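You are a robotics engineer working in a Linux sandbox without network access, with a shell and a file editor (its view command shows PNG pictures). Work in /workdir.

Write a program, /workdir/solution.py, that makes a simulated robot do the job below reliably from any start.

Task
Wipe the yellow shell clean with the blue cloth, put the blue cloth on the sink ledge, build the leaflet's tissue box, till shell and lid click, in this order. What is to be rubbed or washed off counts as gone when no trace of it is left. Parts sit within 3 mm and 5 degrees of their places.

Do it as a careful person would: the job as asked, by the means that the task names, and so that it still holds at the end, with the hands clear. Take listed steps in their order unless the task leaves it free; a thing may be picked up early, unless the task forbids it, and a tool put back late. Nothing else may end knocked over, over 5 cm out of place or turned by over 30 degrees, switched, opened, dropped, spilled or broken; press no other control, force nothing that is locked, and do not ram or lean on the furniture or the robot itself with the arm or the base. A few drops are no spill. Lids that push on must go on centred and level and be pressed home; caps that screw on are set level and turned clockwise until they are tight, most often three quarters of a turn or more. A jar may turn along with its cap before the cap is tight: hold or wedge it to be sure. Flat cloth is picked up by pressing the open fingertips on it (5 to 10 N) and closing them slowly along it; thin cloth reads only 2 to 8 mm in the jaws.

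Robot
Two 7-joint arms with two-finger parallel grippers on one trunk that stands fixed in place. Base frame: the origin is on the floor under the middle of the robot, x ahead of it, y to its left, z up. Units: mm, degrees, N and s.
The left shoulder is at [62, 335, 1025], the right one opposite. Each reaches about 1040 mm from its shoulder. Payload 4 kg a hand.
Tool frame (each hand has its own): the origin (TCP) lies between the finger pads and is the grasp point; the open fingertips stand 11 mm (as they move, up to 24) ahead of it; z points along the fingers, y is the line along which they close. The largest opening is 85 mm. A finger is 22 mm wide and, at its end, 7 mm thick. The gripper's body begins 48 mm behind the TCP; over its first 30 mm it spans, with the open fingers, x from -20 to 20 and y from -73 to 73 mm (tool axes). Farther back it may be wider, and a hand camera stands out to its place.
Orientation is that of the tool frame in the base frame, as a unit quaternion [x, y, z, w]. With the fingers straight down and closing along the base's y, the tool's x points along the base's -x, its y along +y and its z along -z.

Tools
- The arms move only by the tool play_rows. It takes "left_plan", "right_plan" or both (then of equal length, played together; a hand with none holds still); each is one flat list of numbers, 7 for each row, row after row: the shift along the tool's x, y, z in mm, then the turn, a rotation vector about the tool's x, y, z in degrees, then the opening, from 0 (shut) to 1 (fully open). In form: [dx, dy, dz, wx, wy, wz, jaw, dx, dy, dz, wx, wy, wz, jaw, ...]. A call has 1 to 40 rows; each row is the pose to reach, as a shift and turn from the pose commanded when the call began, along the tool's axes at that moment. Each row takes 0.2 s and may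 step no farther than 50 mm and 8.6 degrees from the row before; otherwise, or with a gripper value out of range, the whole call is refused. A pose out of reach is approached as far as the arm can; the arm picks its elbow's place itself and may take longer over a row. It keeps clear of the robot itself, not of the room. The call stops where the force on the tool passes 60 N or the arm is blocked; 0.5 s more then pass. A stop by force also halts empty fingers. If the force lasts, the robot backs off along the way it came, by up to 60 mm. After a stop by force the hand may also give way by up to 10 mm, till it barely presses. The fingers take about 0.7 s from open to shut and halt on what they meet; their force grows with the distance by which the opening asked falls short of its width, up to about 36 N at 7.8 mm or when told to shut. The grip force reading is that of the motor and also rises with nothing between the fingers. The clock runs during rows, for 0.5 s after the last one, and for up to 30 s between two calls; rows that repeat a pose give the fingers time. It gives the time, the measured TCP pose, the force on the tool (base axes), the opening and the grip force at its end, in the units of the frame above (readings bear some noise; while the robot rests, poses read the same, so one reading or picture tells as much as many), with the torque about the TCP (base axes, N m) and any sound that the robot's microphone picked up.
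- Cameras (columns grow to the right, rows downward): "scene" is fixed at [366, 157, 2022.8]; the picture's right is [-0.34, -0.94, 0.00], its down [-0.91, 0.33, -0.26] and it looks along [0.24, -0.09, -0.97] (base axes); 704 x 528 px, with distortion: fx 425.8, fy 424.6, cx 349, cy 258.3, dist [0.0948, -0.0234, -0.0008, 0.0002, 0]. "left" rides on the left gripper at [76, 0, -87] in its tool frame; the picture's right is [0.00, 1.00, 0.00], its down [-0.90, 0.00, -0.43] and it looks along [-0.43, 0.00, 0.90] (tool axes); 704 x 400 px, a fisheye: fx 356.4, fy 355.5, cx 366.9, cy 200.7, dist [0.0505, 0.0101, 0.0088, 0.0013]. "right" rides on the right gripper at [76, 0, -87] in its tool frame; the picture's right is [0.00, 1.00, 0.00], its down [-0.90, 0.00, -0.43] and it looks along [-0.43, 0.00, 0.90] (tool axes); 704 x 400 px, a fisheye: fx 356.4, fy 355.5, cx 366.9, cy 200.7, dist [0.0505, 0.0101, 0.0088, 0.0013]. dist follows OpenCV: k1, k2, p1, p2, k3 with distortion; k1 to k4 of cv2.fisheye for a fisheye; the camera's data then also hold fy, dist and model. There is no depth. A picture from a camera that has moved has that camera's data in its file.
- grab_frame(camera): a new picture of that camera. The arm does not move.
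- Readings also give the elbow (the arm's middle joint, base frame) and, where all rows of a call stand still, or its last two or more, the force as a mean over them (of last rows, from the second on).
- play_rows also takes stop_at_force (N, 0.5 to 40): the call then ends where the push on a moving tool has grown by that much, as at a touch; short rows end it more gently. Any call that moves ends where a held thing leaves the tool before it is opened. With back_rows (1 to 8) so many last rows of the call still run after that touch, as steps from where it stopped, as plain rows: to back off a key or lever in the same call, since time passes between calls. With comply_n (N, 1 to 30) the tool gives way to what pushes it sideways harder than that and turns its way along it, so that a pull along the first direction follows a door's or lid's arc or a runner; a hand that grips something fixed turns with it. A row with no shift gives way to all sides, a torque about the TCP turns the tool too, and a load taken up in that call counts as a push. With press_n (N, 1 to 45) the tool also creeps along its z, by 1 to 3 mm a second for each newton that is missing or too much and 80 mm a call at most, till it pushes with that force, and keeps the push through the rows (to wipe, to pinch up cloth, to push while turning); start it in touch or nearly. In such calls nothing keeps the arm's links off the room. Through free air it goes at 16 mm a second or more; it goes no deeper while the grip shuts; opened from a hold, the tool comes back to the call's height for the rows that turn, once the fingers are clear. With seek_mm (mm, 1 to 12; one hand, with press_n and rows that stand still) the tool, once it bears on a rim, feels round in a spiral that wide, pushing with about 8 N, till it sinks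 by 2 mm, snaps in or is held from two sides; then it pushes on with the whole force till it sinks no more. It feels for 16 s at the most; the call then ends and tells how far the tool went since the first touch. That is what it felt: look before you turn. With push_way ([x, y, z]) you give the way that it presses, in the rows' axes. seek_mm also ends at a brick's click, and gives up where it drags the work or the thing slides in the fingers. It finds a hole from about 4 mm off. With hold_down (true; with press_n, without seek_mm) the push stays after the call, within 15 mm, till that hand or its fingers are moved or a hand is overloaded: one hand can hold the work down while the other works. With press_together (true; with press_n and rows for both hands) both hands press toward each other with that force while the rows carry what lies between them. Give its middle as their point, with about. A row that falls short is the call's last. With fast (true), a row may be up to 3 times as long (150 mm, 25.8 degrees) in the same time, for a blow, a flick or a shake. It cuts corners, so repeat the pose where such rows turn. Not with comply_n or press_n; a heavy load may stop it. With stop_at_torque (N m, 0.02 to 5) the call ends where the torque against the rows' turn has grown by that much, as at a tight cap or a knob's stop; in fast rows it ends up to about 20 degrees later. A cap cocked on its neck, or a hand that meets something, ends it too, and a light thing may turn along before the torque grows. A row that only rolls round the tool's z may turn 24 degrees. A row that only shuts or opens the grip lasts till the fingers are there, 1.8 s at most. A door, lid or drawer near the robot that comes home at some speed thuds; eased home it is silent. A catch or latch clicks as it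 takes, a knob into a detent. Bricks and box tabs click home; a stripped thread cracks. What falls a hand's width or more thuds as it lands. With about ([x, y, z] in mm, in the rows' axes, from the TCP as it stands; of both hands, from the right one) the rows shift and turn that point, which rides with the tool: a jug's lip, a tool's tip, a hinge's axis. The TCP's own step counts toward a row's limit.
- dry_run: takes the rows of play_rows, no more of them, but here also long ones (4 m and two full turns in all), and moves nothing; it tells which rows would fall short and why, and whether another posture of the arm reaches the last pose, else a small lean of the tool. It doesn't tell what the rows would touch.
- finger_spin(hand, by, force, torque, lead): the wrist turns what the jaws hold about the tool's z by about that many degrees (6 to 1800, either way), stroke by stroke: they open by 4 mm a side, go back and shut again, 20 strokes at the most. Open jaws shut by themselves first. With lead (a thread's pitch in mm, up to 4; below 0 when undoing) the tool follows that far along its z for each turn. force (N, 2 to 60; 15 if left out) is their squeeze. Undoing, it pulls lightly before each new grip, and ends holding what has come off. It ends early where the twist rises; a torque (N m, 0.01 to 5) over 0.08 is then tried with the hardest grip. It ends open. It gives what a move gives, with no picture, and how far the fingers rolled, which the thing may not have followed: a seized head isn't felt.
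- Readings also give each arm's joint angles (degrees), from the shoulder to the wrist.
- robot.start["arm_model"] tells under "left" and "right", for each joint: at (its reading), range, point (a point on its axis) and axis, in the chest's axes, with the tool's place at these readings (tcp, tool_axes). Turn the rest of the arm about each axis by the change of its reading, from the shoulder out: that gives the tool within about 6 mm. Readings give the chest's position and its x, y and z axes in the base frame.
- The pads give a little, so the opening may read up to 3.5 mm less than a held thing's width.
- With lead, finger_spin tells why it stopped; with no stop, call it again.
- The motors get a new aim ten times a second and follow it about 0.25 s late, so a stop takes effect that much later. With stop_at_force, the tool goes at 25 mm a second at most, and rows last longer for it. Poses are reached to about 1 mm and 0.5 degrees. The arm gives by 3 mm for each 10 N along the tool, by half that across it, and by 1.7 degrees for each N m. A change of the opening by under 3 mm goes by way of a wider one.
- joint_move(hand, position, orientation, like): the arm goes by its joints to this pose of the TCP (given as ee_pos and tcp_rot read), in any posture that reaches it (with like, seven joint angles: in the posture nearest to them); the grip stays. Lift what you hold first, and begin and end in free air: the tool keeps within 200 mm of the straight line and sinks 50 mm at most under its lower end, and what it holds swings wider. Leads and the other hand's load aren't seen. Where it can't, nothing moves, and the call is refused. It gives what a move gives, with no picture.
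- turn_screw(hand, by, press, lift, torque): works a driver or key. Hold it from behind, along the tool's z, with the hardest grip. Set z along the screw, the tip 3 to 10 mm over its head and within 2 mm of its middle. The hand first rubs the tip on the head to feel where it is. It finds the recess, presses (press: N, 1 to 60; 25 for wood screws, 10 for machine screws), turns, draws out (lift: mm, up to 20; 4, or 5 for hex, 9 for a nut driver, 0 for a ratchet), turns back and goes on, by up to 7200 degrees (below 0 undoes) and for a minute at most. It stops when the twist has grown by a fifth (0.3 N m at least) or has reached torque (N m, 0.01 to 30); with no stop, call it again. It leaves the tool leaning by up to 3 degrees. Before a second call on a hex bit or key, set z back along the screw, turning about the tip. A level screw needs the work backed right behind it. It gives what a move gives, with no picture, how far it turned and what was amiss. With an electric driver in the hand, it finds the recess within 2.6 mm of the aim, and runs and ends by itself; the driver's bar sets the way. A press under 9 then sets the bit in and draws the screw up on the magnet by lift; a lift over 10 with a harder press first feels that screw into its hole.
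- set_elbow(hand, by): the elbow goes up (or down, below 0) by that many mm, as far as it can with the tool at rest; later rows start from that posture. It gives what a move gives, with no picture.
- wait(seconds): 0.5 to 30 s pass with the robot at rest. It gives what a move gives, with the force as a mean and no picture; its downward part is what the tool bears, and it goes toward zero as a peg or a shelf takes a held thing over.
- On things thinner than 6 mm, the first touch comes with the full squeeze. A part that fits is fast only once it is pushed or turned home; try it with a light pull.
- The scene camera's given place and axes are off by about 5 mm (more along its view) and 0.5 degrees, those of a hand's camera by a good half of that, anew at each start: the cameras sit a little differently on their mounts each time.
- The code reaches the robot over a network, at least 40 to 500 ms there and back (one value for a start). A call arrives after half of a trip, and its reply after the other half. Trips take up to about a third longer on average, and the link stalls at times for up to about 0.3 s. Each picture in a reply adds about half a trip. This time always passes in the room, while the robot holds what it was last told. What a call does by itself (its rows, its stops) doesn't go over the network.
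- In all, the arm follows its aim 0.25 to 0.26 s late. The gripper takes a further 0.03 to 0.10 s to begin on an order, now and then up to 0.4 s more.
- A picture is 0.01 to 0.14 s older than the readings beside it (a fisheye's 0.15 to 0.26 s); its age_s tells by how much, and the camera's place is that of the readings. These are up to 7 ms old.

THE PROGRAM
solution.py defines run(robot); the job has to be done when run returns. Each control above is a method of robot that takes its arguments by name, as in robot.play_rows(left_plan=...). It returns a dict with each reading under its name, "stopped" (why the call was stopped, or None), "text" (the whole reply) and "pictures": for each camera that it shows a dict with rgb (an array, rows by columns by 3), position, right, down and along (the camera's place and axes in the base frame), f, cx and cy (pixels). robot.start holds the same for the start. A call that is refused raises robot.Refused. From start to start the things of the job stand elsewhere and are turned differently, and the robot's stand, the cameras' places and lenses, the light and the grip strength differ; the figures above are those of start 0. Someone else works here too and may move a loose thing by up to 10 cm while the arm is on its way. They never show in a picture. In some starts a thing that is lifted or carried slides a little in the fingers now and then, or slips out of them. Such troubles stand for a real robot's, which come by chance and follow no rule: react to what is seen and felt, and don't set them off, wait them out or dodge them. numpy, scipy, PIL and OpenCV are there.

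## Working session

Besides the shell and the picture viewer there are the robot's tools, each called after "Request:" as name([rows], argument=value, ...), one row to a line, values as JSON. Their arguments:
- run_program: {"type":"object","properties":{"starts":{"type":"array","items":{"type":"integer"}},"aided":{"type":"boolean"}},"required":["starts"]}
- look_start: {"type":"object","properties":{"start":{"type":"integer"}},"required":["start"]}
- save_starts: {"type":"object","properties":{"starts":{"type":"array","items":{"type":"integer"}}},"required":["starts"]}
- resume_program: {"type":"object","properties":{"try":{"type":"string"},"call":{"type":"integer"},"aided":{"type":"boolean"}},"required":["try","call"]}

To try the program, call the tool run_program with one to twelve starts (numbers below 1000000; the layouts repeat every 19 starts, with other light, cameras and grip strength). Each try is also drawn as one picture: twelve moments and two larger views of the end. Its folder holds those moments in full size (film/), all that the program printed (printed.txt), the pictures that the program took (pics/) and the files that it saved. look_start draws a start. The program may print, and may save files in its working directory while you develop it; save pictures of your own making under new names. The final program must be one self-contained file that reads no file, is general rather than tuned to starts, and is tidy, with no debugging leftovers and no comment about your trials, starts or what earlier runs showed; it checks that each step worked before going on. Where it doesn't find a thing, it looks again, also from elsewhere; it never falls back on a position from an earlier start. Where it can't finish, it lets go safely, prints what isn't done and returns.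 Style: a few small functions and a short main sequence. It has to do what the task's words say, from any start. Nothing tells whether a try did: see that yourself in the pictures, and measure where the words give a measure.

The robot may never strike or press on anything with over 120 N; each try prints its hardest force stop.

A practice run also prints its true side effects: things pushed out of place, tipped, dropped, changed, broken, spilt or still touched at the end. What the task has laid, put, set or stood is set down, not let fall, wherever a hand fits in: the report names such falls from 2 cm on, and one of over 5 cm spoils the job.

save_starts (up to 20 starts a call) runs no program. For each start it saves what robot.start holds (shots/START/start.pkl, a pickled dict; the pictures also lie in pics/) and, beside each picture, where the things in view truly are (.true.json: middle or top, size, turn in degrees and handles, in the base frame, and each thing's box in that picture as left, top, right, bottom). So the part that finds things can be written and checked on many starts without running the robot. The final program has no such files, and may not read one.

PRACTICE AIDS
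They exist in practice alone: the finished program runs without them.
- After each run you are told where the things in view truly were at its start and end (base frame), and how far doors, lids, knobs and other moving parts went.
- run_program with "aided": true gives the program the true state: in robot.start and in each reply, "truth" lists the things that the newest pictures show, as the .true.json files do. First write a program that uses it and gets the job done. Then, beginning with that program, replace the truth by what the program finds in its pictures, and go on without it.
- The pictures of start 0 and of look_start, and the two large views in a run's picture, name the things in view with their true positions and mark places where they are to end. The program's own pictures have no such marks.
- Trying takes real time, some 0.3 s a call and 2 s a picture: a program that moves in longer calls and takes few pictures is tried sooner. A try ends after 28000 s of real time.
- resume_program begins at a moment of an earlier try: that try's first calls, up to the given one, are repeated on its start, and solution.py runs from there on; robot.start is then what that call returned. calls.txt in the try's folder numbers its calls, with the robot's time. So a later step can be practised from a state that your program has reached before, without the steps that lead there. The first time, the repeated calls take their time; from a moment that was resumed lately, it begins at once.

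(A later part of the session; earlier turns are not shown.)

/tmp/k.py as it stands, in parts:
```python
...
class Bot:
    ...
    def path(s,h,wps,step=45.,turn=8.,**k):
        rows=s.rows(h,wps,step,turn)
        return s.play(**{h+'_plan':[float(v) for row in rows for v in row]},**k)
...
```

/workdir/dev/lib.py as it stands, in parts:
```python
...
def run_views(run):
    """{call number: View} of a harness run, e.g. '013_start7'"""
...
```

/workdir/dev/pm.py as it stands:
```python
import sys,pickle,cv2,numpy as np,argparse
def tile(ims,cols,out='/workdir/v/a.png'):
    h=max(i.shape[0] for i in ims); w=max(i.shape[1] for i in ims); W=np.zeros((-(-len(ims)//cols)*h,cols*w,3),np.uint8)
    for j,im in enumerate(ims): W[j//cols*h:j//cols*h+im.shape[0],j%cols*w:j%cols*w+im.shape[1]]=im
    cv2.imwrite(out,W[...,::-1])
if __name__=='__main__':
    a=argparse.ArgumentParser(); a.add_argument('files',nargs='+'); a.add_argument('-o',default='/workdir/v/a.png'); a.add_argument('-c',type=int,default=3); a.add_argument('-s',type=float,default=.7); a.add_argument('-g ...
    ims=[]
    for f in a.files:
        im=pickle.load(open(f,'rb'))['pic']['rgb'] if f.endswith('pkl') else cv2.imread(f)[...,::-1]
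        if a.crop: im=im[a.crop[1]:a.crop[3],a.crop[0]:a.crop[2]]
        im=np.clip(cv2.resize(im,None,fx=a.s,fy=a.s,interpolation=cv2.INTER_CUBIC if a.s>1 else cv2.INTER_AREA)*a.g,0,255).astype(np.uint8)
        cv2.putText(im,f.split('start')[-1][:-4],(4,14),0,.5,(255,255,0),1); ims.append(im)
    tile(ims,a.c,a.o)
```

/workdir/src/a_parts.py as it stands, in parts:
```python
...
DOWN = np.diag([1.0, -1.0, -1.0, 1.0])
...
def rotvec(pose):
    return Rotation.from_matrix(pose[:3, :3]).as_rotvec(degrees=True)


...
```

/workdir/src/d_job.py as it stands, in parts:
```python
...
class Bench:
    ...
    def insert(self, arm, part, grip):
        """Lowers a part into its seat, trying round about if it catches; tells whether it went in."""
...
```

```bash
cd /workdir && cat src/d_job.py
```

```text
# ---------------------------------------------------------------- planning

# Boxes, as their lowest and highest corners, that have to be free of other parts.
HAND_ROOM = [((-22, -75, -120), (22, 75, -45)), ((0, -35, -130), (105, 35, -62))]
BUILD_ROOM = [((-112, -48, -300), (112, 48, 300)), ((-55, -82, 30), (90, 82, 300))]
WIPE_ROOM = [((-110, -130, -300), (110, 50, 300)), ((-120, -230, 30), (120, 0, 300)),
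             ((-130, -290, 60), (130, 0, 300)), ((-130, 0, 30), (25, 112, 300))]
NEVER = 99                       # the count of extra grasps for what cannot be done


def clearance(boxes, frames, points):
    """How near points come to boxes, for one frame or each of many; below zero inside."""
    local = apply(inv(frames), points)
    return np.min([np.maximum(low - local, local - high).max(-1).min(-1)
                   for low, high in np.array(boxes)], 0)


def squared(grip, hold):
    """A part's pose in the tool, once the pads have centred it and turned it square."""
    off = grip @ hold
    return shift(off[0, 3], 0, off[2, 3]) @ turn(y=rotvec(off)[1]) @ inv(hold)


def rubbing(face, x, z, gap):
    """The cloth hand, slanting down at the shell's -y wall, its fingertips a gap from (x, z)."""
    return face @ shift(x, -36 - gap, z) @ turn(x=60) @ turn(z=90) @ DOWN @ shift(z=-24)


class Bench:
    """The two arms and what is known of the counter."""

    def __init__(self, robot):
        self.arms = self.left, self.right = Arm(robot, 'left'), Arm(robot, 'right')
        self.poses, self.built = {}, []
        self.ledge = self.cloth = self.low = self.high = None

    def use(self, arm):
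        """Gives the work area over to one arm."""
        (self.left if arm is self.right else self.right).park()
        return arm

    def nearest(self, pose):
        return min(self.arms, key=lambda arm: arm.excess(pose @ DOWN))

    def others(self, part):
        return np.vstack([apply(pose, p.body) for p, pose in self.poses.items() if p is not part])

    def plan(self, part, start, goal):
        """The best (arm, start, hold) to carry a part to a goal in one grasp, or None."""
        options = []
        starts = [start @ turn(z=spin) for spin in part.spins]
        if part is POT and distance(start, goal) < 30:
            starts = [start @ turn(z=yaw_of(goal) - yaw_of(start))]
        least = max(self.nearest(start).excess(start @ shift(z=30) @ part.holds[0]), 0)
        for arm, pose, hold in ((a, p, h) for a in self.arms for p in starts for h in part.holds):
            excess = arm.excess(shift(z=30) @ pose @ hold)
            if excess > least + 20:
                continue
            pick = arm.leaned(pose @ hold)
            place = goal @ inv(squared(inv(pick) @ pose, hold))
            twist = max(abs(arm.twist(pick)), abs(arm.twist(place)))
            stretch = arm.excess(shift(z=part.mouth + 15) @ place)
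            if twist < 140 and stretch < -3:
                fingers = ((-12, -part.jaws[0] / 2 - 22, -45), (12, part.jaws[0] / 2 + 22, 22))
                room = clearance([fingers, *HAND_ROOM], np.array([pick, place]), self.others(part))
                askew = abs((inv(pose) @ pick)[2, 1]) * 100
                cost = (max(excess, -40) + max(stretch, -40) / 2 + max(twist - 70, 0) / 2
                        + 5 * askew - 8 * room.clip(max=12).sum())
                options.append((cost, (arm, pose, hold)))
        return min(options, key=lambda option: option[0])[1] if options else None

    def detours(self, part, start, goal):
        return 0 if self.plan(part, start, goal) else 1

    def best_spot(self, part, room, detours, movable=(), aside=20, keep=None):
        """The place for a part that takes the fewest extra grasps, and what is in the way there.

        detours counts such grasps for a place; keep is a room, with its frame, to stay out of.
        """
        spots = level_poses(grid(*(np.arange(a, b, 15) for a, b in zip(self.low + 45, self.high)),
                                 [COUNTER], range(0, 360, 15 if part is not POT else 90)).reshape(-1, 4))
        bodies = apply(spots, part.body)
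        inside = ((bodies[..., :2] > self.low + 12) & (bodies[..., :2] < self.high)).all((1, 2))
        spots = spots[inside & (clearance(*keep, bodies) > 8 if keep else True)]
        others = [p for p in self.poses if p is not part]
        space = np.array([clearance(room, spots, apply(self.poses[p], p.body)) for p in others])
        costs = ([1.2 if p in movable else NEVER for p in others] @ (space < 0)
                 + norm(spots[:, :2, 3] - (self.low[0] + 140, aside), axis=1) / 900
                 - np.where(space < 0, 25, space).min(0).clip(max=25) / 50)
        cost, best = NEVER / 2, None
        for i in np.argsort(costs):
            if costs[i] >= cost - 0.2:
                break
            cost, best = min((cost, best), (costs[i] + detours(spots[i]), i), key=lambda c: c[0])
        if best is None:
            raise GiveUp(f'there is no place for the {part.name}')
        return spots[best], [p for p, gap in zip(others, space[:, best]) if gap < 0]

    def move_aside(self, part, keep):
        detours = lambda spot: NEVER * self.detours(part, self.poses[part], spot)
        self.bring(part, self.best_spot(part, part.room, detours, keep=keep)[0])

    def free_spot(self, part, room, detours, aside=20):
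        """A place for a part, cleared of what was in the way."""
        movable = {BASE, PACK, SHELL, POT}.difference(self.built)
        while True:
            spot, in_the_way = self.best_spot(part, room, detours, movable, aside)
            try:
                for other in in_the_way:
                    movable.remove(other)
                    self.persist(other, lambda: self.move_aside(other, (room, spot)))
                return spot
            except GiveUp:
                continue

    # ------------------------------------------------------------ finding things

    def overview(self, arm, x, y, gap=430):
        point = shift(x, y, COUNTER)
        return self.use(arm).look(arm.facing(point @ turn(z=arm.heading(point @ DOWN) / 2), gap, 25))

    def find_cloth(self, near):
        for dx, dy in ((0, 0), (100, 0), (0, 220), (150, 260)):
            self.cloth = cloth_in(self.overview(self.right, near[0, 3] + dx, near[1, 3] + dy))
            if self.cloth is not None:
                return self.cloth
        raise GiveUp('the cloth is not to be seen')

    def overviews(self):
        """Views of the whole counter from the ledge to the parts board."""
        x, y = self.low
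        return [self.overview(arm, x + dx, y + dy)
                for arm, dy in ((self.right, 170), (self.left, 600)) for dx in (130, 300)]

    def spot(self, part, views, middle, span):
        """Searches views for a part round a point; tells whether it was there."""
        heights = {COUNTER, COUNTER + (22 if part in (FRAME, LID) else 8)}
        if self.built:
            heights.add(COUNTER + part.seat[2, 3])
        pose = search(part, views, middle - span, middle + span, sorted(heights))
        if agreement(part, views, pose) < 0.5:
            return False
        self.poses[part] = oriented(part, views, pose if tilt_of(pose) > 4 else levelled(pose))
        return True

    def spot_anywhere(self, part, views):
        return self.spot(part, views, self.low + (240, 400), np.array([240, 480]))

    def find(self, part, near):
        """Looks for a part afresh, near a pose first, then from elsewhere and all over."""
        arm, middle = self.nearest(near), near[:2, 3]
        for offsets in (((-20, -70), (30, 70)), ((-110, 30), (90, -30))):
            views = [self.overview(arm, *(middle + offset), 340) for offset in offsets]
            if self.spot(part, views, middle, 200):
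                return
        if not self.spot_anywhere(part, self.overviews()):
            raise GiveUp(f'the {part.name} is not to be seen')

    def calibrate(self, arm):
        """Finds how the camera sits on the hand, from the shell seen at several turns of the wrist."""
        top = shift(*self.poses[SHELL][:3, 3]) @ shift(z=SHELL.size[2])
        top = top @ turn(z=arm.heading(top @ DOWN))
        mount, pose = arm.camera.mount, shift(z=COUNTER - self.poses[SHELL][2, 3]) @ levelled(self.poses[SHELL])
        views = [self.use(arm).look(arm.facing(top @ shift(y=y) @ turn(z=yaw), gap, pitch))
                 for y, yaw, gap, pitch in ((0, 100, 240, 0), (90, 0, 230, 0), (0, 0, 290, 25),
                                            (-90, 0, 230, 0), (0, -100, 240, 0))]
        pose = fit(SHELL, views, pose, SLIDING + MOUNT, (14, 10, 7, 5, 3, 2, 1.5, 1, 1))
        if min(agreement(SHELL, [view], pose) for view in views) < 0.45:
            arm.camera.mount = mount
            raise Setback('the views of the shell disagree')
        self.poses[SHELL] = oriented(SHELL, views, pose)

    def survey(self):
        """Finds the cloth on its ledge and all parts, and sets the bounds of the work area."""
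        for arm in self.arms:
            arm.unfold()
        self.ledge = shift(*self.find_cloth(shift(470, -440))[:3, 3]) @ shift(-4, -30)
        self.low = self.ledge[:2, 3] + (-53, 155)
        views = self.overviews()
        for view in views[1::2]:
            view.camera.white = np.median(chroma(view.rgb[60:300, 150:550]), (0, 1))
        for part in (SHELL, BASE, PACK, POT, LID, FRAME, DIVIDER):
            near = self.poses[LID] if part is DIVIDER else shift(*self.low + (200, 350))
            if not (self.spot(part, views, near[:2, 3], 170) if part is DIVIDER
                    else self.spot_anywhere(part, views)):
                self.find(part, near)
            if part is SHELL:
                for arm in self.arms:
                    self.persist(SHELL, lambda: self.calibrate(arm))
        self.high = np.array([self.low[0] + 420, self.poses[DIVIDER][1, 3] - 60])

    def locate(self, arm, part, hold):
        """Measures a part from across and from just above its grasp, where the hand then stays."""
        above = shift(y=hold[1, 3], z=part.size[2] + 32) @ shift(*-hold[:3, 3]) @ hold
        guess = self.poses[part]
        over = shift(*guess[:3, 3]) @ turn(z=yaw_of(guess) + 90) @ shift(z=part.size[2] + 85)
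        views = [self.use(arm).look(arm.leaned(arm.handier(over @ DOWN) @ shift(10), guess))]
        pose = fit(part, views, guess, SLIDING, (10, 6, 4, 2.5, 1.5))
        views.append(arm.look(arm.leaned(pose @ above, pose @ hold)))
        pose = best_fit(part, views, [pose, fit(part, views, pose, LEVEL)], LOOSE)
        if tilt_of(pose) < 2.5:
            pose = fit(part, views, levelled(pose), LEVEL, (2.5, 1.5, 1))
        if min(agreement(part, [view], pose) for view in views) < 0.45:
            raise Setback('it is not where it was')
        if part is POT:
            pose = pose @ turn(z=yaw_of(guess) - yaw_of(pose))
        self.poses[part] = oriented(part, views, pose)
        return self.poses[part]

    def inspect(self, arm):
        """Measures the box as far as it is built; gives the views."""
        anchor = SHELL if SHELL in self.built else BASE
        for _ in range(3):
            guess = self.poses[anchor]
            top = arm.handier(guess @ shift(z=anchor.size[2]) @ DOWN)
            views = [self.use(arm).look(arm.leaned(top @ shift(x, y, -105), top))
                     for x, y in ((20, -18), (-15, 18))]
            for view in views:
                for part in self.built[self.built.index(anchor) + 1:]:
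                    if anchor is BASE or part in (POT, LID):
                        view.hide(apply(self.poses[part], part.body))
            pose = best_fit(anchor, views, [guess @ shift(x) for x in range(-18, 19, 6)], SLIDING)
            found = agreement(anchor, views, pose) > 0.55
            if not found:
                self.find(anchor, guess)
                pose = self.poses[anchor]
            box = shift(*pose[:2, 3], COUNTER) @ turn(z=yaw_of(pose))
            self.poses.update({part: box @ part.seat for part in self.built})
            if found:
                return views
        raise GiveUp('the box is not to be made out')

    def in_hand(self, arm, part, grip):
        """The part's pose in the tool, seen anew since it may have slid down."""
        if part in (BASE, DIVIDER):
            return grip
        views = [arm.look()]
        pose = best_fit(part, views, [shift(z=-z) @ arm.pose @ grip for z in range(0, 28, 7)], HELD)
        return inv(arm.pose) @ pose if agreement(part, views, pose) > 0.5 else grip

    # ------------------------------------------------------------ handling parts

    def persist(self, part, step, tries=6):
        """Repeats a step after each setback, with the hands clear and the part found again."""
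        for _ in range(tries):
            try:
                return step()
            except Setback as setback:
                print(f'{part.name}: {setback}; trying again')
                self.let_go()
                self.find(part, self.poses[part])
        raise GiveUp(f'the {part.name} could not be handled')

    def let_go(self):
        """Sets down what the hands still hold and raises them."""
        for arm in self.arms:
            if arm.holding:
                arm.holding = False
                arm.feel(shift(z=COUNTER + 26 - arm.pose[2, 3]) @ arm.pose)
            if arm.opening < 85:
                arm.grip(min(arm.read('grip_width') + 12, 85))
                arm.rise(max(CLEAR + 25 - arm.pose[2, 3], 5))
                arm.grip(85)

    def grasp(self, arm, part, pose, hold):
        """Closes the hand on a part from just above it; gives the part's pose in the tool."""
        goal = arm.leaned(pose @ hold)
        arm.grip(part.jaws[0] if not hold[1, 3] else BASE.jaws[0])
        above = goal @ shift(z=(part.size[2] + 32 - hold[2, 3]) / hold[2, 2])
        arm.follow([above], 10)
        arm.settle(above)
        if arm.feel(goal, 6, 6) and distance(arm.pose, goal) > 4:
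            raise Setback('the fingers met something')
        arm.settle(goal)
        grip = squared(inv(arm.pose) @ pose, hold)
        if abs(arm.grip(0) - (BASE.width if hold[1, 3] else part.width)) > 2.5:
            raise Setback('the grasp missed')
        return grip

    def fetch(self, part, goal):
        """Picks a part up so that it can go to a goal, by way of another place if need be."""
        for _ in range(4):
            start = self.poses[part]
            plan = self.plan(part, start, goal)
            if plan is None:
                self.bring(part, self.free_spot(part, part.room, lambda spot: NEVER * (
                    self.detours(part, spot, goal) or self.detours(part, start, spot))))
                continue
            arm, self.poses[part], hold = plan
            if part is not BASE and self.built:
                self.inspect(arm)
            pose = self.locate(arm, part, hold)
            if distance(pose, start) < 25 and abs(yaw_of(inv(plan[1]) @ pose)) < 20:
                grip = self.grasp(arm, part, pose, hold)
                arm.holding = True
                arm.rise(28, 7)
                return arm, grip
        raise Setback('it keeps changing its place')

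    def carry(self, arm, part, grip, goal):
        """Takes the held part to high above a goal."""
        over = shift(z=CLEAR + 12 - goal[2, 3]) @ goal @ inv(grip)
        arm.travel(arm.leaned(over), over[2, 3])
        return self.in_hand(arm, part, grip)

    def set_down(self, arm, part, grip, goal):
        grip = self.carry(arm, part, grip, goal)
        arm.travel(arm.leaned(shift(z=35) @ goal @ inv(grip)), 0)
        arm.feel(arm.leaned(shift(z=-12) @ goal @ inv(grip)))
        self.release(arm, part, goal)

    def release(self, arm, part, pose):
        arm.grip(part.jaws[1])
        self.poses[part] = pose
        arm.rise(pose[2, 3] + part.size[2] + 40 - arm.pose[2, 3])
        arm.grip(85)

    def bring(self, part, goal):
        arm, grip = self.fetch(part, goal)
        self.set_down(arm, part, grip, goal)

    # ------------------------------------------------------------ wiping

    def marks(self):
        """The dirtier long wall of the shell, as the turn that makes it -y, and the marks on it."""
        arm, found = self.nearest(self.poses[SHELL]), []
        for spin in (0, 180):
            face = self.poses[SHELL] @ turn(z=spin)
            views = [self.use(arm).look(arm.leaned(arm.handier(face @ shift(0, -y, z) @ DOWN),
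                                                   face @ shift(z=40)))
                     for y, z in ((140, 160), (205, 150))]
            face = fit(SHELL, views, face, SLIDING)
            if agreement(SHELL, views, face) < 0.4:
                raise Setback('it is not where it was')
            found.append((turn(z=spin), marks_in(views, face)))
        return max(found, key=lambda wall: len(wall[1]))

    def pinch(self, face):
        """How the left hand reaches the shell's +y wall, leaning along it if need be; or None."""
        for pitch in range(0, 41, 5):
            hold = shift(0, 34.5, 60) @ DOWN @ turn(y=pitch)
            if self.left.excess(shift(z=50) @ face @ hold) < -10:
                return hold

    def wiping_place(self, spin):
        def detours(face):
            hand, hold = rubbing(face, 0, 38, 80), self.pinch(face)
            if (hold is None or not -80 < yaw_of(face) < 20 or hand[0, 3] < self.low[0] + 20
                    or not -400 < self.right.excess(hand) < -60):
                return NEVER
            return self.detours(SHELL, self.poses[SHELL], face @ spin) + (tilt_of(hold @ DOWN) / 45) ** 2

        return self.free_spot(SHELL, WIPE_ROOM, detours, -170)

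    def present(self, spin):
        """Stands the shell where the left hand can hold it and the right one wipe the dirty wall."""
        face = self.wiping_place(spin)
        self.bring(SHELL, face @ spin)
        hold = spin @ self.pinch(face)
        pose = self.locate(self.left, SHELL, hold)
        if distance(pose, face) > 20 or abs(yaw_of(inv(face @ spin) @ pose)) > 20:
            raise Setback('it is not where it was put')
        self.grasp(self.left, SHELL, pose, hold)
        return pose @ spin

    def take_cloth(self):
        arm = self.right
        for _ in range(4):
            view = arm.look(arm.facing(self.cloth, 260, 15))
            cloth = cloth_in(view)
            if cloth is None:
                raise Setback('the cloth is not where it was')
            self.cloth = cloth
            arm.grip(51)
            arm.travel(arm.leaned(shift(z=50) @ cloth @ DOWN))
            arm.feel(shift(z=-55) @ arm.pose, 3, 3)
            arm.play([[0, 0, 0, 0, 0, 0, jaw] for jaw in np.r_[0.6, np.linspace(0.6, 0, 11), 0, 0]], press_n=8)
            arm.opening = 0
            arm.rise(60)
            arm.holding = arm.read('grip_width') > 1.5
            if arm.holding:
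                return
            arm.grip(85)
        raise Setback('the cloth did not come up')

    def rub(self, face, marks):
        arm = self.right
        low = np.min([*marks, (-30, 0, 30)], 0) - (20, 0, 2)
        high = np.max([*marks, (30, 0, 46)], 0) + (20, 0, 0)
        (left, _, bottom), (right, _, top) = np.clip([low, high], (-80, -99, 24), (80, 99, 60))
        arm.travel(rubbing(face, 0, 45, 100), CLEAR + 150)
        arm.follow([rubbing(face, 0, 38, 40)], 15)
        if not arm.feel(rubbing(face, 0, 38, -5), 5):
            raise Setback('the cloth did not touch it')
        middle = (bottom + top) / 2
        strokes = ((left, middle), (left, bottom), (right, bottom), (right, top), (left, top),
                   (left, middle), (right, middle), (0, middle))
        for _ in range(3):
            gap = -36 - (inv(face) @ arm.pose @ shift(z=24))[1, 3]
            arm.follow([rubbing(face, x, z, gap) for x, z in strokes], 15, press_n=6,
                       push_way=(inv(arm.pose) @ face)[:3, 1].tolist())
        arm.follow([rubbing(face, 0, 45, 100)], 15)

    def lay_cloth(self):
        """Lays the hanging cloth along the ledge, foot first."""
        arm = self.right
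        arm.travel(self.ledge @ shift(0, 45, 150) @ DOWN, CLEAR + 150)
        arm.follow([self.ledge @ shift(0, 40, 110) @ DOWN, self.ledge @ shift(0, -35, 50) @ DOWN], 12)
        arm.feel(self.ledge @ shift(0, -35, 24) @ DOWN, 3)
        arm.grip(50)
        arm.rise(100)
        arm.grip(85)

    def cloth_to_ledge(self):
        """Sees to it that the cloth lies on the ledge."""
        for _ in range(5):
            try:
                if self.right.holding:
                    self.lay_cloth()
                x, y = (inv(self.ledge) @ self.find_cloth(self.ledge))[:2, 3]
                if abs(x) < 25 and abs(y) < 70:
                    return
                self.take_cloth()
            except Setback as setback:
                print(f'blue cloth: {setback}; trying again')
                self.let_go()
        raise GiveUp('the cloth would not stay on the ledge')

    def wipe_wall(self, spin, marks):
        face = self.present(spin)
        self.take_cloth()
        self.rub(face, marks)
        self.left.grip(BASE.jaws[0])
        self.left.rise(70)
        self.left.grip(85)
        self.left.park()
        self.cloth_to_ledge()

    def wipe_shell(self):
        for wiped in range(4):
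            spin, marks = self.persist(SHELL, self.marks)
            if wiped and not len(marks):
                return
            self.persist(SHELL, lambda: self.wipe_wall(spin, marks))

    # ------------------------------------------------------------ building

    def reaches(self, box, spare=0):
        """Whether the parts from the board can go into a box at this pose."""
        return all(self.plan(part, self.poses[part], shift(z=spare) @ box @ part.seat) for part in ON_BOARD)

    def building_place(self):
        def detours(box):
            if not self.reaches(box, 15):
                return NEVER
            return (sum(self.detours(part, self.poses[part], box @ part.seat) for part in (PACK, SHELL, POT))
                    + self.detours(BASE, self.poses[BASE], box))

        box = self.poses[BASE]
        if clearance(BUILD_ROOM, box, self.others(BASE)) > 3 and detours(box) < 2:
            return box
        return self.free_spot(BASE, BUILD_ROOM, detours)

    def place_base(self):
        box = self.building_place()
        if box is not self.poses[BASE]:
            self.bring(BASE, box)
        hold = inv(box) @ self.left.handier(box @ shift(z=18) @ DOWN)
        if not self.reaches(self.locate(self.left, BASE, hold)):
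            raise Setback('it is out of reach')

    def click(self, arm):
        """Presses ever harder till the tabs click."""
        for force in (6, 10, 13, 16, 20, 25):
            if not arm.clicked:
                arm.press(force)
        arm.ease()
        return arm.clicked

    def insert(self, arm, part, grip):
        """Lowers a part into its seat, trying round about if it catches; tells whether it went in."""
        seat = self.poses[BASE] @ part.seat
        grip = self.carry(arm, part, grip, seat)
        arm.clicked = False
        for x, y in ((0, 0), (1.2, 0), (-1.2, 0), (0, 1.3), (0, -1.3), (2.4, 1), (-2.4, -1), (-1, 2.5), (1, -2.5)):
            goal = seat @ shift(x, y) @ inv(grip)
            if part is DIVIDER:
                goal = shift(z=max(seat[2, 3] + 82 - goal[2, 3], 0)) @ goal
            over = shift(z=max(seat[2, 3] + part.mouth + 6, CLEAR - 25) - seat[2, 3]) @ goal
            if arm.pose[2, 3] > over[2, 3] + 20:
                arm.follow([shift(z=20) @ over], 15)
            mouth = shift(z=part.mouth + 5) @ goal
            if not arm.feel(mouth, 4, 6):
                arm.settle(mouth)
                arm.feel(shift(z=-3) @ goal, 4, 3 if part.mouth < 20 else 5)
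            gap = arm.pose[2, 3] - goal[2, 3]
            if gap < {DIVIDER: 40, FRAME: 8, SHELL: 4.5, LID: 4.5}.get(part, 3):
                if not part.clicks or self.click(arm):
                    return True
            arm.rise(max(part.mouth + 6 - gap, 8), 5)
            grip = self.in_hand(arm, part, grip)
        return False

    def square_stack(self, arm):
        """Lines the frame and the pack up in the middle of the base, between the fingers."""
        arm.grip(80)
        goal = self.poses[BASE] @ FRAME.seat @ shift(z=4) @ DOWN
        goal = min(goal, goal @ turn(z=180), key=lambda pose: norm(rotvec(inv(arm.pose) @ pose)))
        arm.feel(goal)
        arm.settle(goal)
        arm.grip(53)

    def height_of(self, arm, point):
        """Feels with a shut finger how far above a point a top is."""
        arm.grip(0)
        tip = arm.handier(point @ DOWN) @ shift(0, 3.5, -fingertip(0))
        arm.follow([shift(z=25) @ tip], 15)
        if arm.feel(shift(z=-6) @ tip, 4, 3):
            arm.press(6)
        height = arm.pose[2, 3] - tip[2, 3]
        arm.rise(40)
        arm.grip(85)
        return height

    def seated(self, arm, part):
        """Whether a part that has been let go sits in its place."""
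        if part is DIVIDER:
            return abs(self.height_of(arm, self.poses[part] @ shift(z=part.size[2]))) < 3
        views = self.inspect(arm)
        seat = self.poses[BASE] @ part.seat
        pose = fit(part, views, seat, LOOSE)
        off = inv(seat) @ pose
        return (agreement(part, views, pose) > 0.45 and norm(off[:2, 3]) < 2.5 and abs(off[2, 3]) < 4
                and tilt_of(off) < 4 and (part is POT or abs(yaw_of(off)) < 4))

    def fit_in(self, part):
        arm, grip = self.fetch(part, self.poses[BASE] @ part.seat)
        origin = self.poses[part]
        if not self.insert(arm, part, grip):
            self.set_down(arm, part, grip, origin)
            raise Setback('it would not go in')
        if part is FRAME:
            self.square_stack(arm)
        self.release(arm, part, self.poses[BASE] @ part.seat)
        if not (part.clicks or self.seated(arm, part)):
            raise Setback('it is not in its place')
        self.built.append(part)

    def build(self):
        self.persist(BASE, self.place_base)
        self.built.append(BASE)
        for part in PARTS[1:]:
            self.persist(part, lambda: self.fit_in(part))


def run(robot):
    bench = Bench(robot)
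    steps = [('finding the things', bench.survey), ('wiping the shell', bench.wipe_shell),
             ('putting the cloth on the ledge', bench.cloth_to_ledge), ('building the box', bench.build)]
    try:
        while steps:
            steps[0][1]()
            steps.pop(0)
    except (GiveUp, Setback, robot.Refused) as reason:
        print(f'Stopped: {reason}. Not done: {", ".join(name for name, _ in steps)}.')
    bench.let_go()
    for arm in bench.arms:
        arm.park()
```

```bash
cd /workdir && cat dev/harness.py dev/nowipe.py lg.sh mk.sh dev/lib.py dev/sv.py dev/ed.py; ls; ls tries 2>/dev/null | tail -30
```

```text
# ================= development harness
import pickle, time, traceback, functools
np.set_printoptions(suppress=True, linewidth=200, precision=1)
NAMES={'green box base':BASE,'slim tissue pack':PACK,'steel press frame':FRAME,'yellow shell':SHELL,'green divider':DIVIDER,'toothpick pot':POT,'quilted lid':LID}
class H: held=None; q=None; t=0; n=0; T={}; depth=0; views=[]; log=None; bench=None; w0=time.time(); heard=[]
def P(*a): print('%6.1f #%d %s'%(H.t,H.n,' '*H.depth),*a,file=H.log,flush=True)
def tp(x):
    p=NAMES[x['name']]; return shift(*x['centre'][:2],x['centre'][2]-p.size[2]/2 if x['tilt']>0 else x['foot_top_z'][0])@turn(z=x['yaw']+90*(p is DIVIDER))
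def truth(part):
    for n,p in NAMES.items():
        if p is part and n in H.T: return H.T[n]
def err(part,T):
    x=truth(part)
    if x is None or T is None: return 'at %s'%brief(T)
    D=inv(tp(x))@T; sym=360 if part.sign is not None else 180
    return 'err %s yaw %.1f tilt %.1f/%d'%(D[:3,3],0 if part is POT else (yaw_of(D)+sym/2)%sym-sym/2,tilt_of(T),x['tilt'])
def brief(a):
    if isinstance(a,(Part,)): return a.name.split()[-1]
    if isinstance(a,Arm): return a.side[0].upper()
    if isinstance(a,np.ndarray) and a.shape==(4,4): return '(%.0f,%.0f,%.0f|%.0f)'%(*a[:3,3],yaw_of(a) if a[2,2]>0 else yaw_of(a@DOWN))
    if isinstance(a,np.ndarray): return 'arr%d'%len(a)
    if isinstance(a,(tuple,list)): return '['+' '.join(map(brief,a))+']' if len(a)<4 and not any(isinstance(v,View) for v in a) else '..'
    if isinstance(a,(float,np.floating)): return '%.1f'%a
    return '' if callable(a) or a is None else str(a)[:30]
class Spy:
    def __init__(s,r): s.r=r; s.start=r.start; s.Refused=r.Refused; s.take(r.start)
    def take(s,d):
        H.t=d.get('time_s',H.t)
        for x in d.get('truth',[]):
            o=H.T.get(x['name']); p=NAMES.get(x['name'])
            if o and p and H.bench:
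                A=min(H.bench.arms,key=lambda a:norm(np.subtract(d.get(a.side+'_ee_pos',a.pose[:3,3]),x['centre'])))
                if p is H.held and A.holding and A.side+'_tcp_rot' in d:
                    T=shift(*d[A.side+'_ee_pos']); T[:3,:3]=Rotation.from_quat(d[A.side+'_tcp_rot']).as_matrix(); q=(inv(T)@np.r_[x['centre'],1])[:3]
                    if H.q is not None and norm(q-H.q)>2.5: P('   ~SLID',brief(p),q-H.q,'tilt',x['tilt'],'tcp',brief(T),'w',d[A.side+'_grip_width'])
                    H.q=q
                elif norm(np.subtract(x['centre'],o['centre']))>(12 if p is H.held else 2.5) or abs(x['tilt']-o['tilt'])>5:
                    P('   ~MOVED',brief(p),o['centre'],'->',x['centre'],'yaw',o['yaw'],x['yaw'],'tilt',x['tilt'],'tcp',np.round(d.get(A.side+'_ee_pos',[])))
            H.T[x['name']]=x
        for l in d.get('text','').splitlines():
            if l.startswith('heard'): P('   ~',l[:80])
        st=d.get('stopped')
        if st and 'as much as was asked' not in st: P('   ~stop',st[:110])
    def __getattr__(s,k):
        def f(**kw):
            d=getattr(s.r,k)(**kw); H.n+=1; s.take(d); return d
        return f
def wrap(cls,name,after=None,before=True):
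    f=getattr(cls,name)
    def g(self,*a,**k):
        if before: P(name,*map(brief,a)); H.depth+=1
        try: r=f(self,*a,**k)
        except (Setback,GiveUp) as e:
            if not getattr(e,'told',0): P('!!',type(e).__name__,name,e); e.told=1
            raise
        finally: H.depth-=before
        if after:
            m=after(self,r,*a)
            if m: P(' =',name,m)
        return r
    setattr(cls,name,g)
def _look(arm,v,*a):
    v.n=H.n; H.views.append(dict(n=H.n,side=arm.side,tool=v.tool,opening=float(arm.read('grip_width')),mount=arm.camera.mount,white=arm.camera.white,truth=dict(H.T),
        poses={p.name:T for p,T in H.bench.poses.items()}))
_ag=agreement
def agreement(part,views,pose):
    r=_ag(part,views,pose); H.heard=(H.heard+[round(float(r),2)])[-3:]; return r
def rel(part):
    x,b=truth(part),truth(BASE)
    if x and b: D=inv(tp(b)@part.seat)@tp(x); return 'true off seat %s yaw %.0f tilt %d'%(D[:3,3],(yaw_of(D)+90)%180-90,x['tilt'])
    return ''
def _init(b,r,*a): H.bench=b
wrap(Bench,'__init__',_init,False); wrap(Arm,'look',_look,False)
wrap(Bench,'spot',lambda b,r,p,*a:'%s %s %s ag %s'%(brief(p),r,err(p,b.poses.get(p)) if r else '',H.heard[-1]),False)
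wrap(Bench,'calibrate',lambda b,r,arm:'%s ag %s'%(err(SHELL,b.poses[SHELL]),H.heard))
wrap(Bench,'locate',lambda b,r,arm,p,h:'%s %s ag %s'%(brief(p),err(p,r),H.heard[-2:]),False)
wrap(Bench,'inspect',lambda b,r,arm:'%s %s ag %s'%(brief(arm),err(BASE,b.poses[BASE]),H.heard[-1]),False)
wrap(Bench,'in_hand',lambda b,r,arm,p,g:'%s change %s ag %s'%(err(p,arm.pose@r),(r-g)[:3,3],H.heard[-1]),False)
wrap(Bench,'grasp',lambda b,r,arm,p,*a:setattr(H,'held',p) or setattr(H,'q',(inv(arm.pose)@np.r_[truth(p)['centre'],1])[:3] if truth(p) else None) or '%s w %.1f lean %.0f'%(brief(arm),arm.read('grip_width'),tilt_of(arm.pose@DOWN)),False)
wrap(Bench,'seated',lambda b,r,arm,p:'%s ag %s %s'%(r,H.heard[-1],rel(p)),False)
wrap(Bench,'insert',lambda b,r,arm,p,g:'%s %s'%(r,rel(p)),False)
wrap(Bench,'height_of',lambda b,r,*a:brief(r),False)
wrap(Bench,'marks',lambda b,r:'spin %.0f n %d %s'%(yaw_of(r[0]),len(r[1]),(r[1].min(0)[::2],r[1].max(0)[::2]) if len(r[1]) else ''),False)
wrap(Bench,'find_cloth',lambda b,r,*a:'%s true %s'%(brief(r),H.T.get('blue cloth',{}).get('centre')),False)
wrap(Bench,'take_cloth',lambda b,r:'w %.1f'%b.right.read('grip_width'),False)
wrap(Arm,'press',lambda arm,r,f:'%d z %.1f F %s'%(f,arm.pose[2,3],arm.read('wrist_force')),False)
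wrap(Arm,'feel',lambda arm,r,g,*a:r and 'touch %s short %.1f F %s'%(brief(arm.pose),distance(arm.pose,g),arm.read('wrist_force')),False)
for n in ('find','bring','present','rub','lay_cloth','place_base','fit_in','move_aside','let_go'): wrap(Bench,n)
_run=run
def run(robot):
    H.log=open('log.txt','w')
    try: _run(Spy(robot))
    except Exception: P(traceback.format_exc()); print(traceback.format_exc()[-600:])
    finally:
        for p in PARTS[1:]: P('END',brief(p),rel(p))
        P('wall',time.time()-H.w0,'cpu',time.process_time()); pickle.dump(H.views,open('views.pkl','wb'))
Bench.wipe_shell=Bench.cloth_to_ledge=lambda self:None
#!/bin/bash
# lg.sh run from to : log lines between two sim times
awk -v a=${2:-0} -v b=${3:-99999} '$1+0>=a && $1+0<=b' /workdir/runs/$1/log.txt | grep -v "as much as was\|END\|= spot .* True" | sed 's/  */ /g; s/\[ /[/g; s/ \]/]/g' | cut -c1-${4:-125}
#!/bin/bash
# mk.sh [extra files]: builds solution.py
cd /workdir; { cat src/a_parts.py; echo; cat src/b_vision.py; echo; cat src/c_arm.py; echo; cat src/d_job.py; for f in "$@"; do cat dev/$f.py; done; } > solution.py; python3 -c "import solution"
import pickle,os,glob,sys,time
exec(compile(open('/workdir/src/a_parts.py').read()+open('/workdir/src/b_vision.py').read(),'ab','exec'))
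from pm import tile
np.set_printoptions(suppress=True,linewidth=200)
NAMES={'green box base':BASE,'slim tissue pack':PACK,'steel press frame':FRAME,'yellow shell':SHELL,'green divider':DIVIDER,'toothpick pot':POT,'quilted lid':LID}
SHORT={p.name.split()[-1]:p for p in PARTS}
def true_pose(x):
    p=NAMES[x['name']]; return shift(*x['centre'][:2],x['centre'][2]-p.size[2]/2 if x['tilt']>0 else x['foot_top_z'][0])@turn(z=x['yaw']+90*(p is DIVIDER))
def diff(T,G,sym=180):
    D=inv(G)@T; return np.r_[D[:3,3],np.degrees(np.arcsin(D[:2,2])),(yaw_of(D)+sym/2)%sym-sym/2]
def draw(v,part,T,scale=2,crop=True,gain=1.3,edges=None):
    im=cv2.resize(np.clip(v.rgb*gain*(.6+.4*v.clear[...,None]),0,255).astype(np.uint8),None,fx=scale,fy=scale,interpolation=cv2.INTER_CUBIC)
    px,n,sh=v.trace(part.edges if edges is None else edges,T)
    for p in px[sh]: cv2.circle(im,(int(((p.real+.5)*scale-.5)*16),int(((p.imag+.5)*scale-.5)*16)),12,(255,0,255),-1,cv2.LINE_AA,4)
    if crop and sh.any():
        p=px[sh]*scale; im=im[max(int(p.imag.min())-20,0):int(p.imag.max())+20,max(int(p.real.min())-20,0):int(p.real.max())+20]
    return im
S10=[0,1,3,6,8,9,12,13,15,16]; NOM=shift(76,0,-87)@turn(y=-25.5)@turn(z=90); M10=pickle.load(open('/workdir/dev/mounts.pkl','rb')); _C={}
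def raw10(s,n): return pickle.load(open(f'/workdir/runs/010_start{s}/{n}.pkl','rb'))
def view10(s,n):
    d=raw10(s,n); c=d['cam']; r=d['read']
    T=shift(*r[c+'_ee_pos']); T[:3,:3]=Rotation.from_quat(r[c+'_tcp_rot']).as_matrix()
    if (s,c) not in _C:
        C=_C[s,c]=Camera(d['pic'],T); C.mount=NOM@nudge(M10[s,c]); C.white=np.median(chroma(raw10(s,'sv_'+c)['pic']['rgb'][:230]),(0,1))
    v=View(d['pic'],_C[s,c],T,r[c+'_grip_width']); v.things={x['name']:x for x in d['truth']}
    v.truth={NAMES[x['name']]:true_pose(x) for x in d['truth'] if x['name'] in NAMES}
    return v
import json
BYNAME={p.name:p for p in PARTS}
def run_views(run):
    """{call number: View} of a harness run, e.g. '013_start7'"""
    out={}; D='/workdir/runs/'+run; M=pickle.load(open(D+'/views.pkl','rb')); F=sorted(f for f in glob.glob(D+'/pics/*.png') if not os.path.basename(f).startswith('000'))
    F.sort(key=lambda f:int(os.path.basename(f).split('_')[0]))
    assert len(F)==len(M),(len(F),len(M))
    class Lazy(dict):
        def __getitem__(s,n):
            m,f=dict.__getitem__(s,n); pic=json.load(open(f[:-3]+'json')); pic['rgb']=cv2.imread(f)[...,::-1]
            C=Camera(pic,m['tool']); C.given=C.mount; C.mount=m['mount']; C.white=m['white']; v=View(pic,C,m['tool'],m['opening']); v.n=n; v.side=m['side']; v.raw=pic['rgb']
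            v.things=m['truth']; v.truth={NAMES[k]:true_pose(x) for k,x in m['truth'].items() if k in NAMES}; v.poses={BYNAME[k]:T for k,T in m['poses'].items()}; return v
    return Lazy({m['n']:(m,f) for m,f in zip(M,F)})
def label(im,t):
    im=np.ascontiguousarray(im); cv2.putText(im,str(t),(3,13),0,.45,(255,255,0),1); return im
def small(v,s=.5,g=1.2): return label(np.clip(cv2.resize(v.raw,None,fx=s,fy=s,interpolation=cv2.INTER_AREA)*g,0,255).astype(np.uint8),'%d%s'%(v.n,v.side[0]))
"""sv.py run n1 n2 ... [-s scale] [-c cols]: montage of the views at or just before those calls"""
from lib import *
import argparse
a=argparse.ArgumentParser(); a.add_argument('items',nargs='+'); a.add_argument('-s',type=float,default=.5); a.add_argument('-c',type=int,default=3); a.add_argument('-p'); a=a.parse_args(); ims=[]
for it in a.items:
    if 'start' in it: V=run_views(it); continue
    lo,hi=map(int,it.split('-')) if '-' in it else [max(n for n in V if n<=int(it))]*2
    ims+=[small(V[n],a.s) for n in V if lo<=n<=hi]
tile(ims,a.c)
class F:
    def __init__(s,n): s.p='/workdir/src/'+{'a':'a_parts','b':'b_vision','c':'c_arm','d':'d_job'}.get(n,n)+'.py'; s.s=open(s.p).read()
    def rep(s,a,b):
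        assert s.s.count(a)==1,(s.s.count(a),a); s.s=s.s.replace(a,b); open(s.p,'w').write(s.s)
    def cut(s,a,b,new):
        assert s.s.count(a)==1,(s.s.count(a),a); i=s.s.index(a); j=s.s.index(b,i) if b else len(s.s); s.s=s.s[:i]+new+s.s[j:]; open(s.p,'w').write(s.s)
dev
lg.sh
mk.sh
pics
runs
shots
solution.py
src
start0
v
```

```bash
cd /workdir && ls runs | grep 015; for s in 25; do echo == $s; ./lg.sh 015_start$s | head -120; done
```

```text
015_start20
015_start21
015_start22
015_start23
015_start24
015_start25
015_start26
015_start27
015_start28
015_start29
015_start30
015_start31
== 25
 18.0 #5 = find_cloth (595,-553,858|-2) true [594.0, -553.0, 856.0]
 36.7 #18 calibrate L
 60.0 #33 = calibrate err [0.1 -0.1 0.] yaw 0.3 tilt 0.0/0 ag [0.84, 0.85, 0.79]
 60.0 #33 calibrate R
 86.7 #49 = calibrate err [0.1 -0.4 0.] yaw 0.4 tilt 0.0/0 ag [0.9, 0.85, 0.79]
 86.7 #49 place_base
 86.7 #49 bring base (598,37,850|-90)
 118.0 #56 = locate base err [-0.2 0.3 0.7] yaw 0.0 tilt 0.0/0 ag [0.92, 0.73]
 127.2 #63 = grasp L w 4.0 lean 5
 133.3 #65 = in_hand err [0. 0.2 1.7] yaw -0.2 tilt 0.1/0 change [0. 0. 0.] ag 0.73
 137.5 #67 = feel touch (560,38,882|90) short 12.8 F [-0.8 0.3 0.3]
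 152.2 #76 = locate base err [0.5 -0.1 0.7] yaw 0.1 tilt 0.0/0 ag [0.92, 0.92]
 152.2 #76 fit_in pack
 158.6 #82 = inspect L err [0.4 0.1 0.] yaw 0.0 tilt 0.0/0 ag 0.97
 168.5 #88 = locate pack err [-0. 0. -0.1] yaw -0.2 tilt 0.0/0 ag [0.93, 0.92]
 188.1 #102 !! Setback grasp the grasp missed
 188.1 #102 let_go
 192.0 #105 find pack (810,340,858|90)
 200.0 #111 fit_in pack
 209.2 #117 = inspect L err [0.4 -0.1 0.] yaw 0.1 tilt 0.0/0 ag 0.97
 219.1 #123 = locate pack err [0.1 0.3 0.6] yaw -0.3 tilt 0.0/0 ag [0.94, 0.94]
 231.9 #132 !! Setback grasp the grasp missed
 231.9 #132 let_go
 235.9 #135 find pack (810,340,859|90)
 244.0 #141 fit_in pack
 253.2 #147 = inspect L err [0.4 -0.1 0.] yaw 0.0 tilt 0.0/0 ag 0.97
 263.3 #153 = locate pack err [0.3 0.2 0.3] yaw -0.4 tilt 0.0/0 ag [0.93, 0.94]
 284.5 #168 !! Setback grasp the grasp missed
 284.5 #168 let_go
 288.5 #171 find pack (811,340,858|90)
 296.9 #177 fit_in pack
 306.9 #183 = inspect L err [0.3 -0. 0.] yaw 0.1 tilt 0.0/0 ag 0.97
 318.5 #189 = locate pack err [-0.2 -0.3 0.5] yaw -0.3 tilt 0.0/0 ag [0.94, 0.94]
 342.8 #205 !! Setback grasp the grasp missed
 342.8 #205 let_go
 346.7 #208 find pack (812,340,858|90)
 354.9 #214 fit_in pack
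 364.2 #220 = inspect L err [0.6 -0. 0.] yaw 0.1 tilt 0.0/0 ag 0.97
 374.2 #226 = locate pack err [-0. 0. 0.4] yaw -0.5 tilt 0.0/0 ag [0.93, 0.94]
 381.5 #231 !! Setback grasp the grasp missed
 381.5 #231 let_go
 385.7 #234 find pack (812,340,858|90)
 393.6 #240 fit_in pack
 403.1 #246 = inspect L err [0.4 -0. 0.] yaw 0.1 tilt 0.0/0 ag 0.97
 413.0 #252 = locate pack err [0. -0.4 0.5] yaw 0.4 tilt 0.0/0 ag [0.94, 0.93]
 420.4 #257 !! Setback grasp the grasp missed
 420.4 #257 let_go
 424.5 #260 find pack (813,340,858|89)
 432.5 #266 let_go
 437.3 #267 wall 671.7237000465393 cpu 29.529978096
```

```bash
cd /workdir && ls runs/015_start25; sed -n '88,104p' runs/015_start25/calls.txt | cut -c1-330; grep -h "= grasp" runs/01[345]*/log.txt | awk '{print $6,$7}' | sort | uniq -c | sort -k3 -n | head -60
```

```text
calls.txt
film
film.png
log.txt
pics
printed.txt
solution.py
views.pkl
88 168.6 s grab_frame
89 169.5 s play_rows
90 170.2 s play_rows
91 171.6 s play_rows
92 173.0 s play_rows
93 174.4 s play_rows
94 175.7 s play_rows
95 178.2 s play_rows
96 179.5 s play_rows
97 180.9 s play_rows
98 182.3 s play_rows
99 183.7 s play_rows
100 185.0 s play_rows
101 186.4 s play_rows
102 188.1 s play_rows
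103 189.1 s play_rows
104 191.1 s play_rows
      1 w 2.5
      5 w 2.6
      8 w 2.7
      7 w 2.8
      1 w 2.9
      1 w 3.0
      1 w 3.2
      4 w 3.9
      4 w 4.0
      1 w 4.1
      2 w 4.2
      1 w 33.7
      1 w 33.8
      3 w 33.9
      2 w 34.0
      2 w 34.1
      4 w 34.2
      1 w 35.8
      1 w 36.0
      2 w 36.5
      1 w 55.6
      1 w 55.7
      3 w 55.8
      4 w 55.9
      1 w 56.0
      7 w 56.1
      2 w 56.2
      1 w 56.3
      2 w 56.5
      2 w 56.6
      2 w 56.7
      2 w 56.8
      3 w 56.9
      1 w 57.1
      2 w 57.2
      1 w 57.3
      1 w 71.6
      3 w 71.7
      2 w 71.8
      9 w 71.9
      5 w 72.0
      8 w 72.1
      5 w 72.2
      1 w 72.3
```

```bash
cd /workdir && for s in 26; do echo == $s; ./lg.sh 015_start$s 80 | grep -v "= inspect" | head -100; done
```

```text
== 26
 87.7 #49 = calibrate err [0.1 -0.1 0.] yaw -0.4 tilt 0.0/0 ag [0.89, 0.74, 0.74]
 87.7 #49 place_base
 87.7 #49 bring base (687,175,850|105)
 117.7 #56 = locate base err [-0.4 0.1 1.1] yaw -0.1 tilt 0.0/0 ag [0.92, 0.72]
 132.5 #67 = grasp L w 3.9 lean 0
 140.2 #69 = in_hand err [-0.6 -0.2 2.1] yaw 0.1 tilt 3.8/4 change [0. 0. 0.] ag 0.72
 144.5 #71 = feel touch (725,185,884|-75) short 13.2 F [0.5 -0.3 1.2]
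 159.4 #80 = locate base err [-0.3 -0.3 1.3] yaw -0.1 tilt 0.0/0 ag [0.93, 0.49]
 159.4 #80 fit_in pack
 177.1 #92 = locate pack err [0.1 -0.4 0.8] yaw 0.4 tilt 0.0/0 ag [0.93, 0.94]
 187.2 #99 = grasp L w 56.8 lean 0
 193.2 #103 = in_hand err [0.4 -0.4 1.1] yaw 0.3 tilt 1.1/1 change [-0.3 -0.2 -0.1] ag 0.9
 209.0 #112 = feel touch (695,154,895|-75) short 4.3 F [0.7 -0.7 0.1]
 209.0 #112 = insert True true off seat [0.2 -1.1 0.] yaw 0 tilt 0
 218.0 #121 = seated True ag 0.96 true off seat [0.2 -1.1 0.] yaw 0 tilt 0
 218.0 #121 fit_in frame
 234.6 #133 = locate frame err [0. -0.1 0.9] yaw 0.1 tilt 0.0/0 ag [0.93, 0.8]
 248.6 #143 = grasp L w 56.1 lean 0
 257.4 #147 = in_hand err [0.6 -0.8 1.5] yaw 0.1 tilt 0.5/0 change [-0.7 -0.4 -0.1] ag 0.73
 263.8 #151 = feel touch (695,153,928|-75) short 6.1 F [0.5 -0.4 0.3]
 263.8 #151 = insert True true off seat [-0.7 -0.8 2.] yaw 0 tilt 0
 284.6 #169 = seated True ag 0.81 true off seat [-0.5 0.2 0.] yaw 0 tilt 0
 284.6 #169 fit_in shell
 300.8 #181 = locate shell err [-0.1 -0.2 0.8] yaw -0.5 tilt 0.0/0 ag [0.87, 0.86]
 324.8 #197 = grasp L w 71.7 lean 0
 331.0 #201 = in_hand err [-0.1 -0.5 1.1] yaw -0.3 tilt 0.2/0 change [-0.1 -0.3 0.4] ag 0.88
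 341.4 #206 ~ heard: snap
 341.4 #206 = feel touch (687,176,912|-75) short 4.0 F [-0.4 1.2 -0.3]
 341.4 #206 = insert True true off seat [0. 0. 0.] yaw 0 tilt 0
 344.8 #209 fit_in divider
 361.8 #221 = locate divider err [-0.3 0. 0.] yaw 0.1 tilt 0.0/0 ag [0.87, 0.8]
 383.6 #237 = grasp L w 2.6 lean 0
 388.2 #239 = in_hand err [-0.5 -0.7 0.2] yaw -0.2 tilt 0.2/0 change [0. 0. 0.] ag 0.8
 398.8 #245 ~MOVED pack [692.0, 154.0, 882.0] -> [693.0, 157.0, 882.0] yaw 105.0 105.0 tilt 0 tcp [674. 229. 936.]
 398.8 #245 ~MOVED frame [693.0, 153.0, 916.0] -> [694.0, 156.0, 916.0] yaw 105.0 105.0 tilt 0 tcp [674. 229. 936.]
 398.8 #245 = insert True true off seat [0.3 -0.8 9.] yaw 1 tilt 0
 410.4 #253 = height_of -6.3
 410.4 #253 = seated False ag 0.8 true off seat [-0.4 0.1 0.] yaw 0 tilt 0
 410.4 #253 !! Setback fit_in it is not in its place
 410.4 #253 let_go
 410.4 #253 find divider (674,227,856|-165)
 416.8 #259 fit_in divider
 434.5 #271 = locate divider err [-37.8 -36.9 -1.7] yaw 88.0 tilt 0.0/0 ag [0.46, 0.71]
 447.2 #280 = feel touch (648,185,935|-77) short 8.5 F [-0.9 0.2 0.5]
 447.2 #280 !! Setback grasp the fingers met something
 447.2 #280 let_go
 450.8 #283 find divider (647,185,854|103)
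 458.0 #289 fit_in divider
 476.1 #301 !! Setback locate it is not where it was
 476.1 #301 let_go
 476.1 #301 find divider (648,182,839|108)
 484.0 #307 fit_in divider
 501.7 #319 = locate divider err [-33.6 -38.2 -15.9] yaw -88.6 tilt 4.4/0 ag [0.48, 0.54]
 503.3 #320 ~MOVED pack [693.0, 157.0, 882.0] -> [690.0, 155.0, 882.0] yaw 105.0 106.0 tilt 0 tcp [658. 189. 950.]
 503.3 #320 ~MOVED frame [695.0, 155.0, 916.0] -> [690.0, 152.0, 916.0] yaw 105.0 106.0 tilt 0 tcp [658. 189. 950.]
 503.3 #320 ~ heard: pop
 504.1 #321 ~ heard: snap
 513.6 #327 ~ heard: pop
 513.6 #327 ~stop stopped in row 4 (left hand): the arm was blocked (hand on something outside); the commanded pose is now th
 514.7 #328 = feel touch (660,189,950|-73) short 38.4 F [-0.3 0.6 0.7]
 514.7 #328 !! Setback grasp the fingers met something
 514.7 #328 let_go
 518.2 #331 find divider (651,184,840|106)
 525.3 #337 fit_in divider
 542.5 #349 !! Setback locate it is not where it was
 542.5 #349 let_go
 542.5 #349 find divider (642,238,847|102)
 550.1 #355 fit_in divider
 567.5 #367 !! Setback locate it is not where it was
 567.5 #367 let_go
 567.5 #367 find divider (638,241,855|98)
 575.2 #373 let_go
 578.7 #374 wall 897.1881763935089 cpu 31.603115577
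```

```bash
cd /workdir/dev && python3 sv.py 015_start25 85 88 108 111 -s 0.7 -c 2; cd ..; cat runs/015_start25/printed.txt | head; python3 - <<'E'
import sys; sys.path.insert(0,'dev')
from lib import *
V=run_views('015_start25')
for n in V:
    if 80<n<112:
        v=V[n]; print(n,v.side,v.tool[:3,3].round(),np.round(rotvec(v.tool@DOWN)),v.things.get('slim tissue pack'))
E
```

```text
tissue pack: the grasp missed; trying again
tissue pack: the grasp missed; trying again
tissue pack: the grasp missed; trying again
tissue pack: the grasp missed; trying again
tissue pack: the grasp missed; trying again
tissue pack: the grasp missed; trying again
Stopped: the tissue pack could not be handled. Not done: building the box.
82 left [579.  54. 974.] [  0.   0. -90.] {'name': 'slim tissue pack', 'centre': [810.0, 340.0, 884.0], 'size': [136.0, 57.0, 52.0], 'yaw': -90.0, 'tilt': 0, 'foot_top_z': [858.0, 910.0]}
85 left [791. 338. 995.] [  0. -12.   0.] {'name': 'slim tissue pack', 'centre': [810.0, 340.0, 884.0], 'size': [136.0, 57.0, 52.0], 'yaw': -90.0, 'tilt': 0, 'foot_top_z': [858.0, 910.0]}
88 left [802. 343. 942.] [-9. -9. 90.] {'name': 'slim tissue pack', 'centre': [810.0, 340.0, 884.0], 'size': [136.0, 57.0, 52.0], 'yaw': -90.0, 'tilt': 0, 'foot_top_z': [858.0, 910.0]}
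108 left [ 760.  270. 1077.] [ -0. -25.  -2.] {'name': 'slim tissue pack', 'centre': [810.0, 340.0, 884.0], 'size': [136.0, 57.0, 52.0], 'yaw': -90.0, 'tilt': 0, 'foot_top_z': [858.0, 910.0]}
111 left [ 811.  411. 1078.] [  0. -25.   3.] {'name': 'slim tissue pack', 'centre': [810.0, 340.0, 884.0], 'size': [136.0, 57.0, 52.0], 'yaw': -90.0, 'tilt': 0, 'foot_top_z': [858.0, 910.0]}
```

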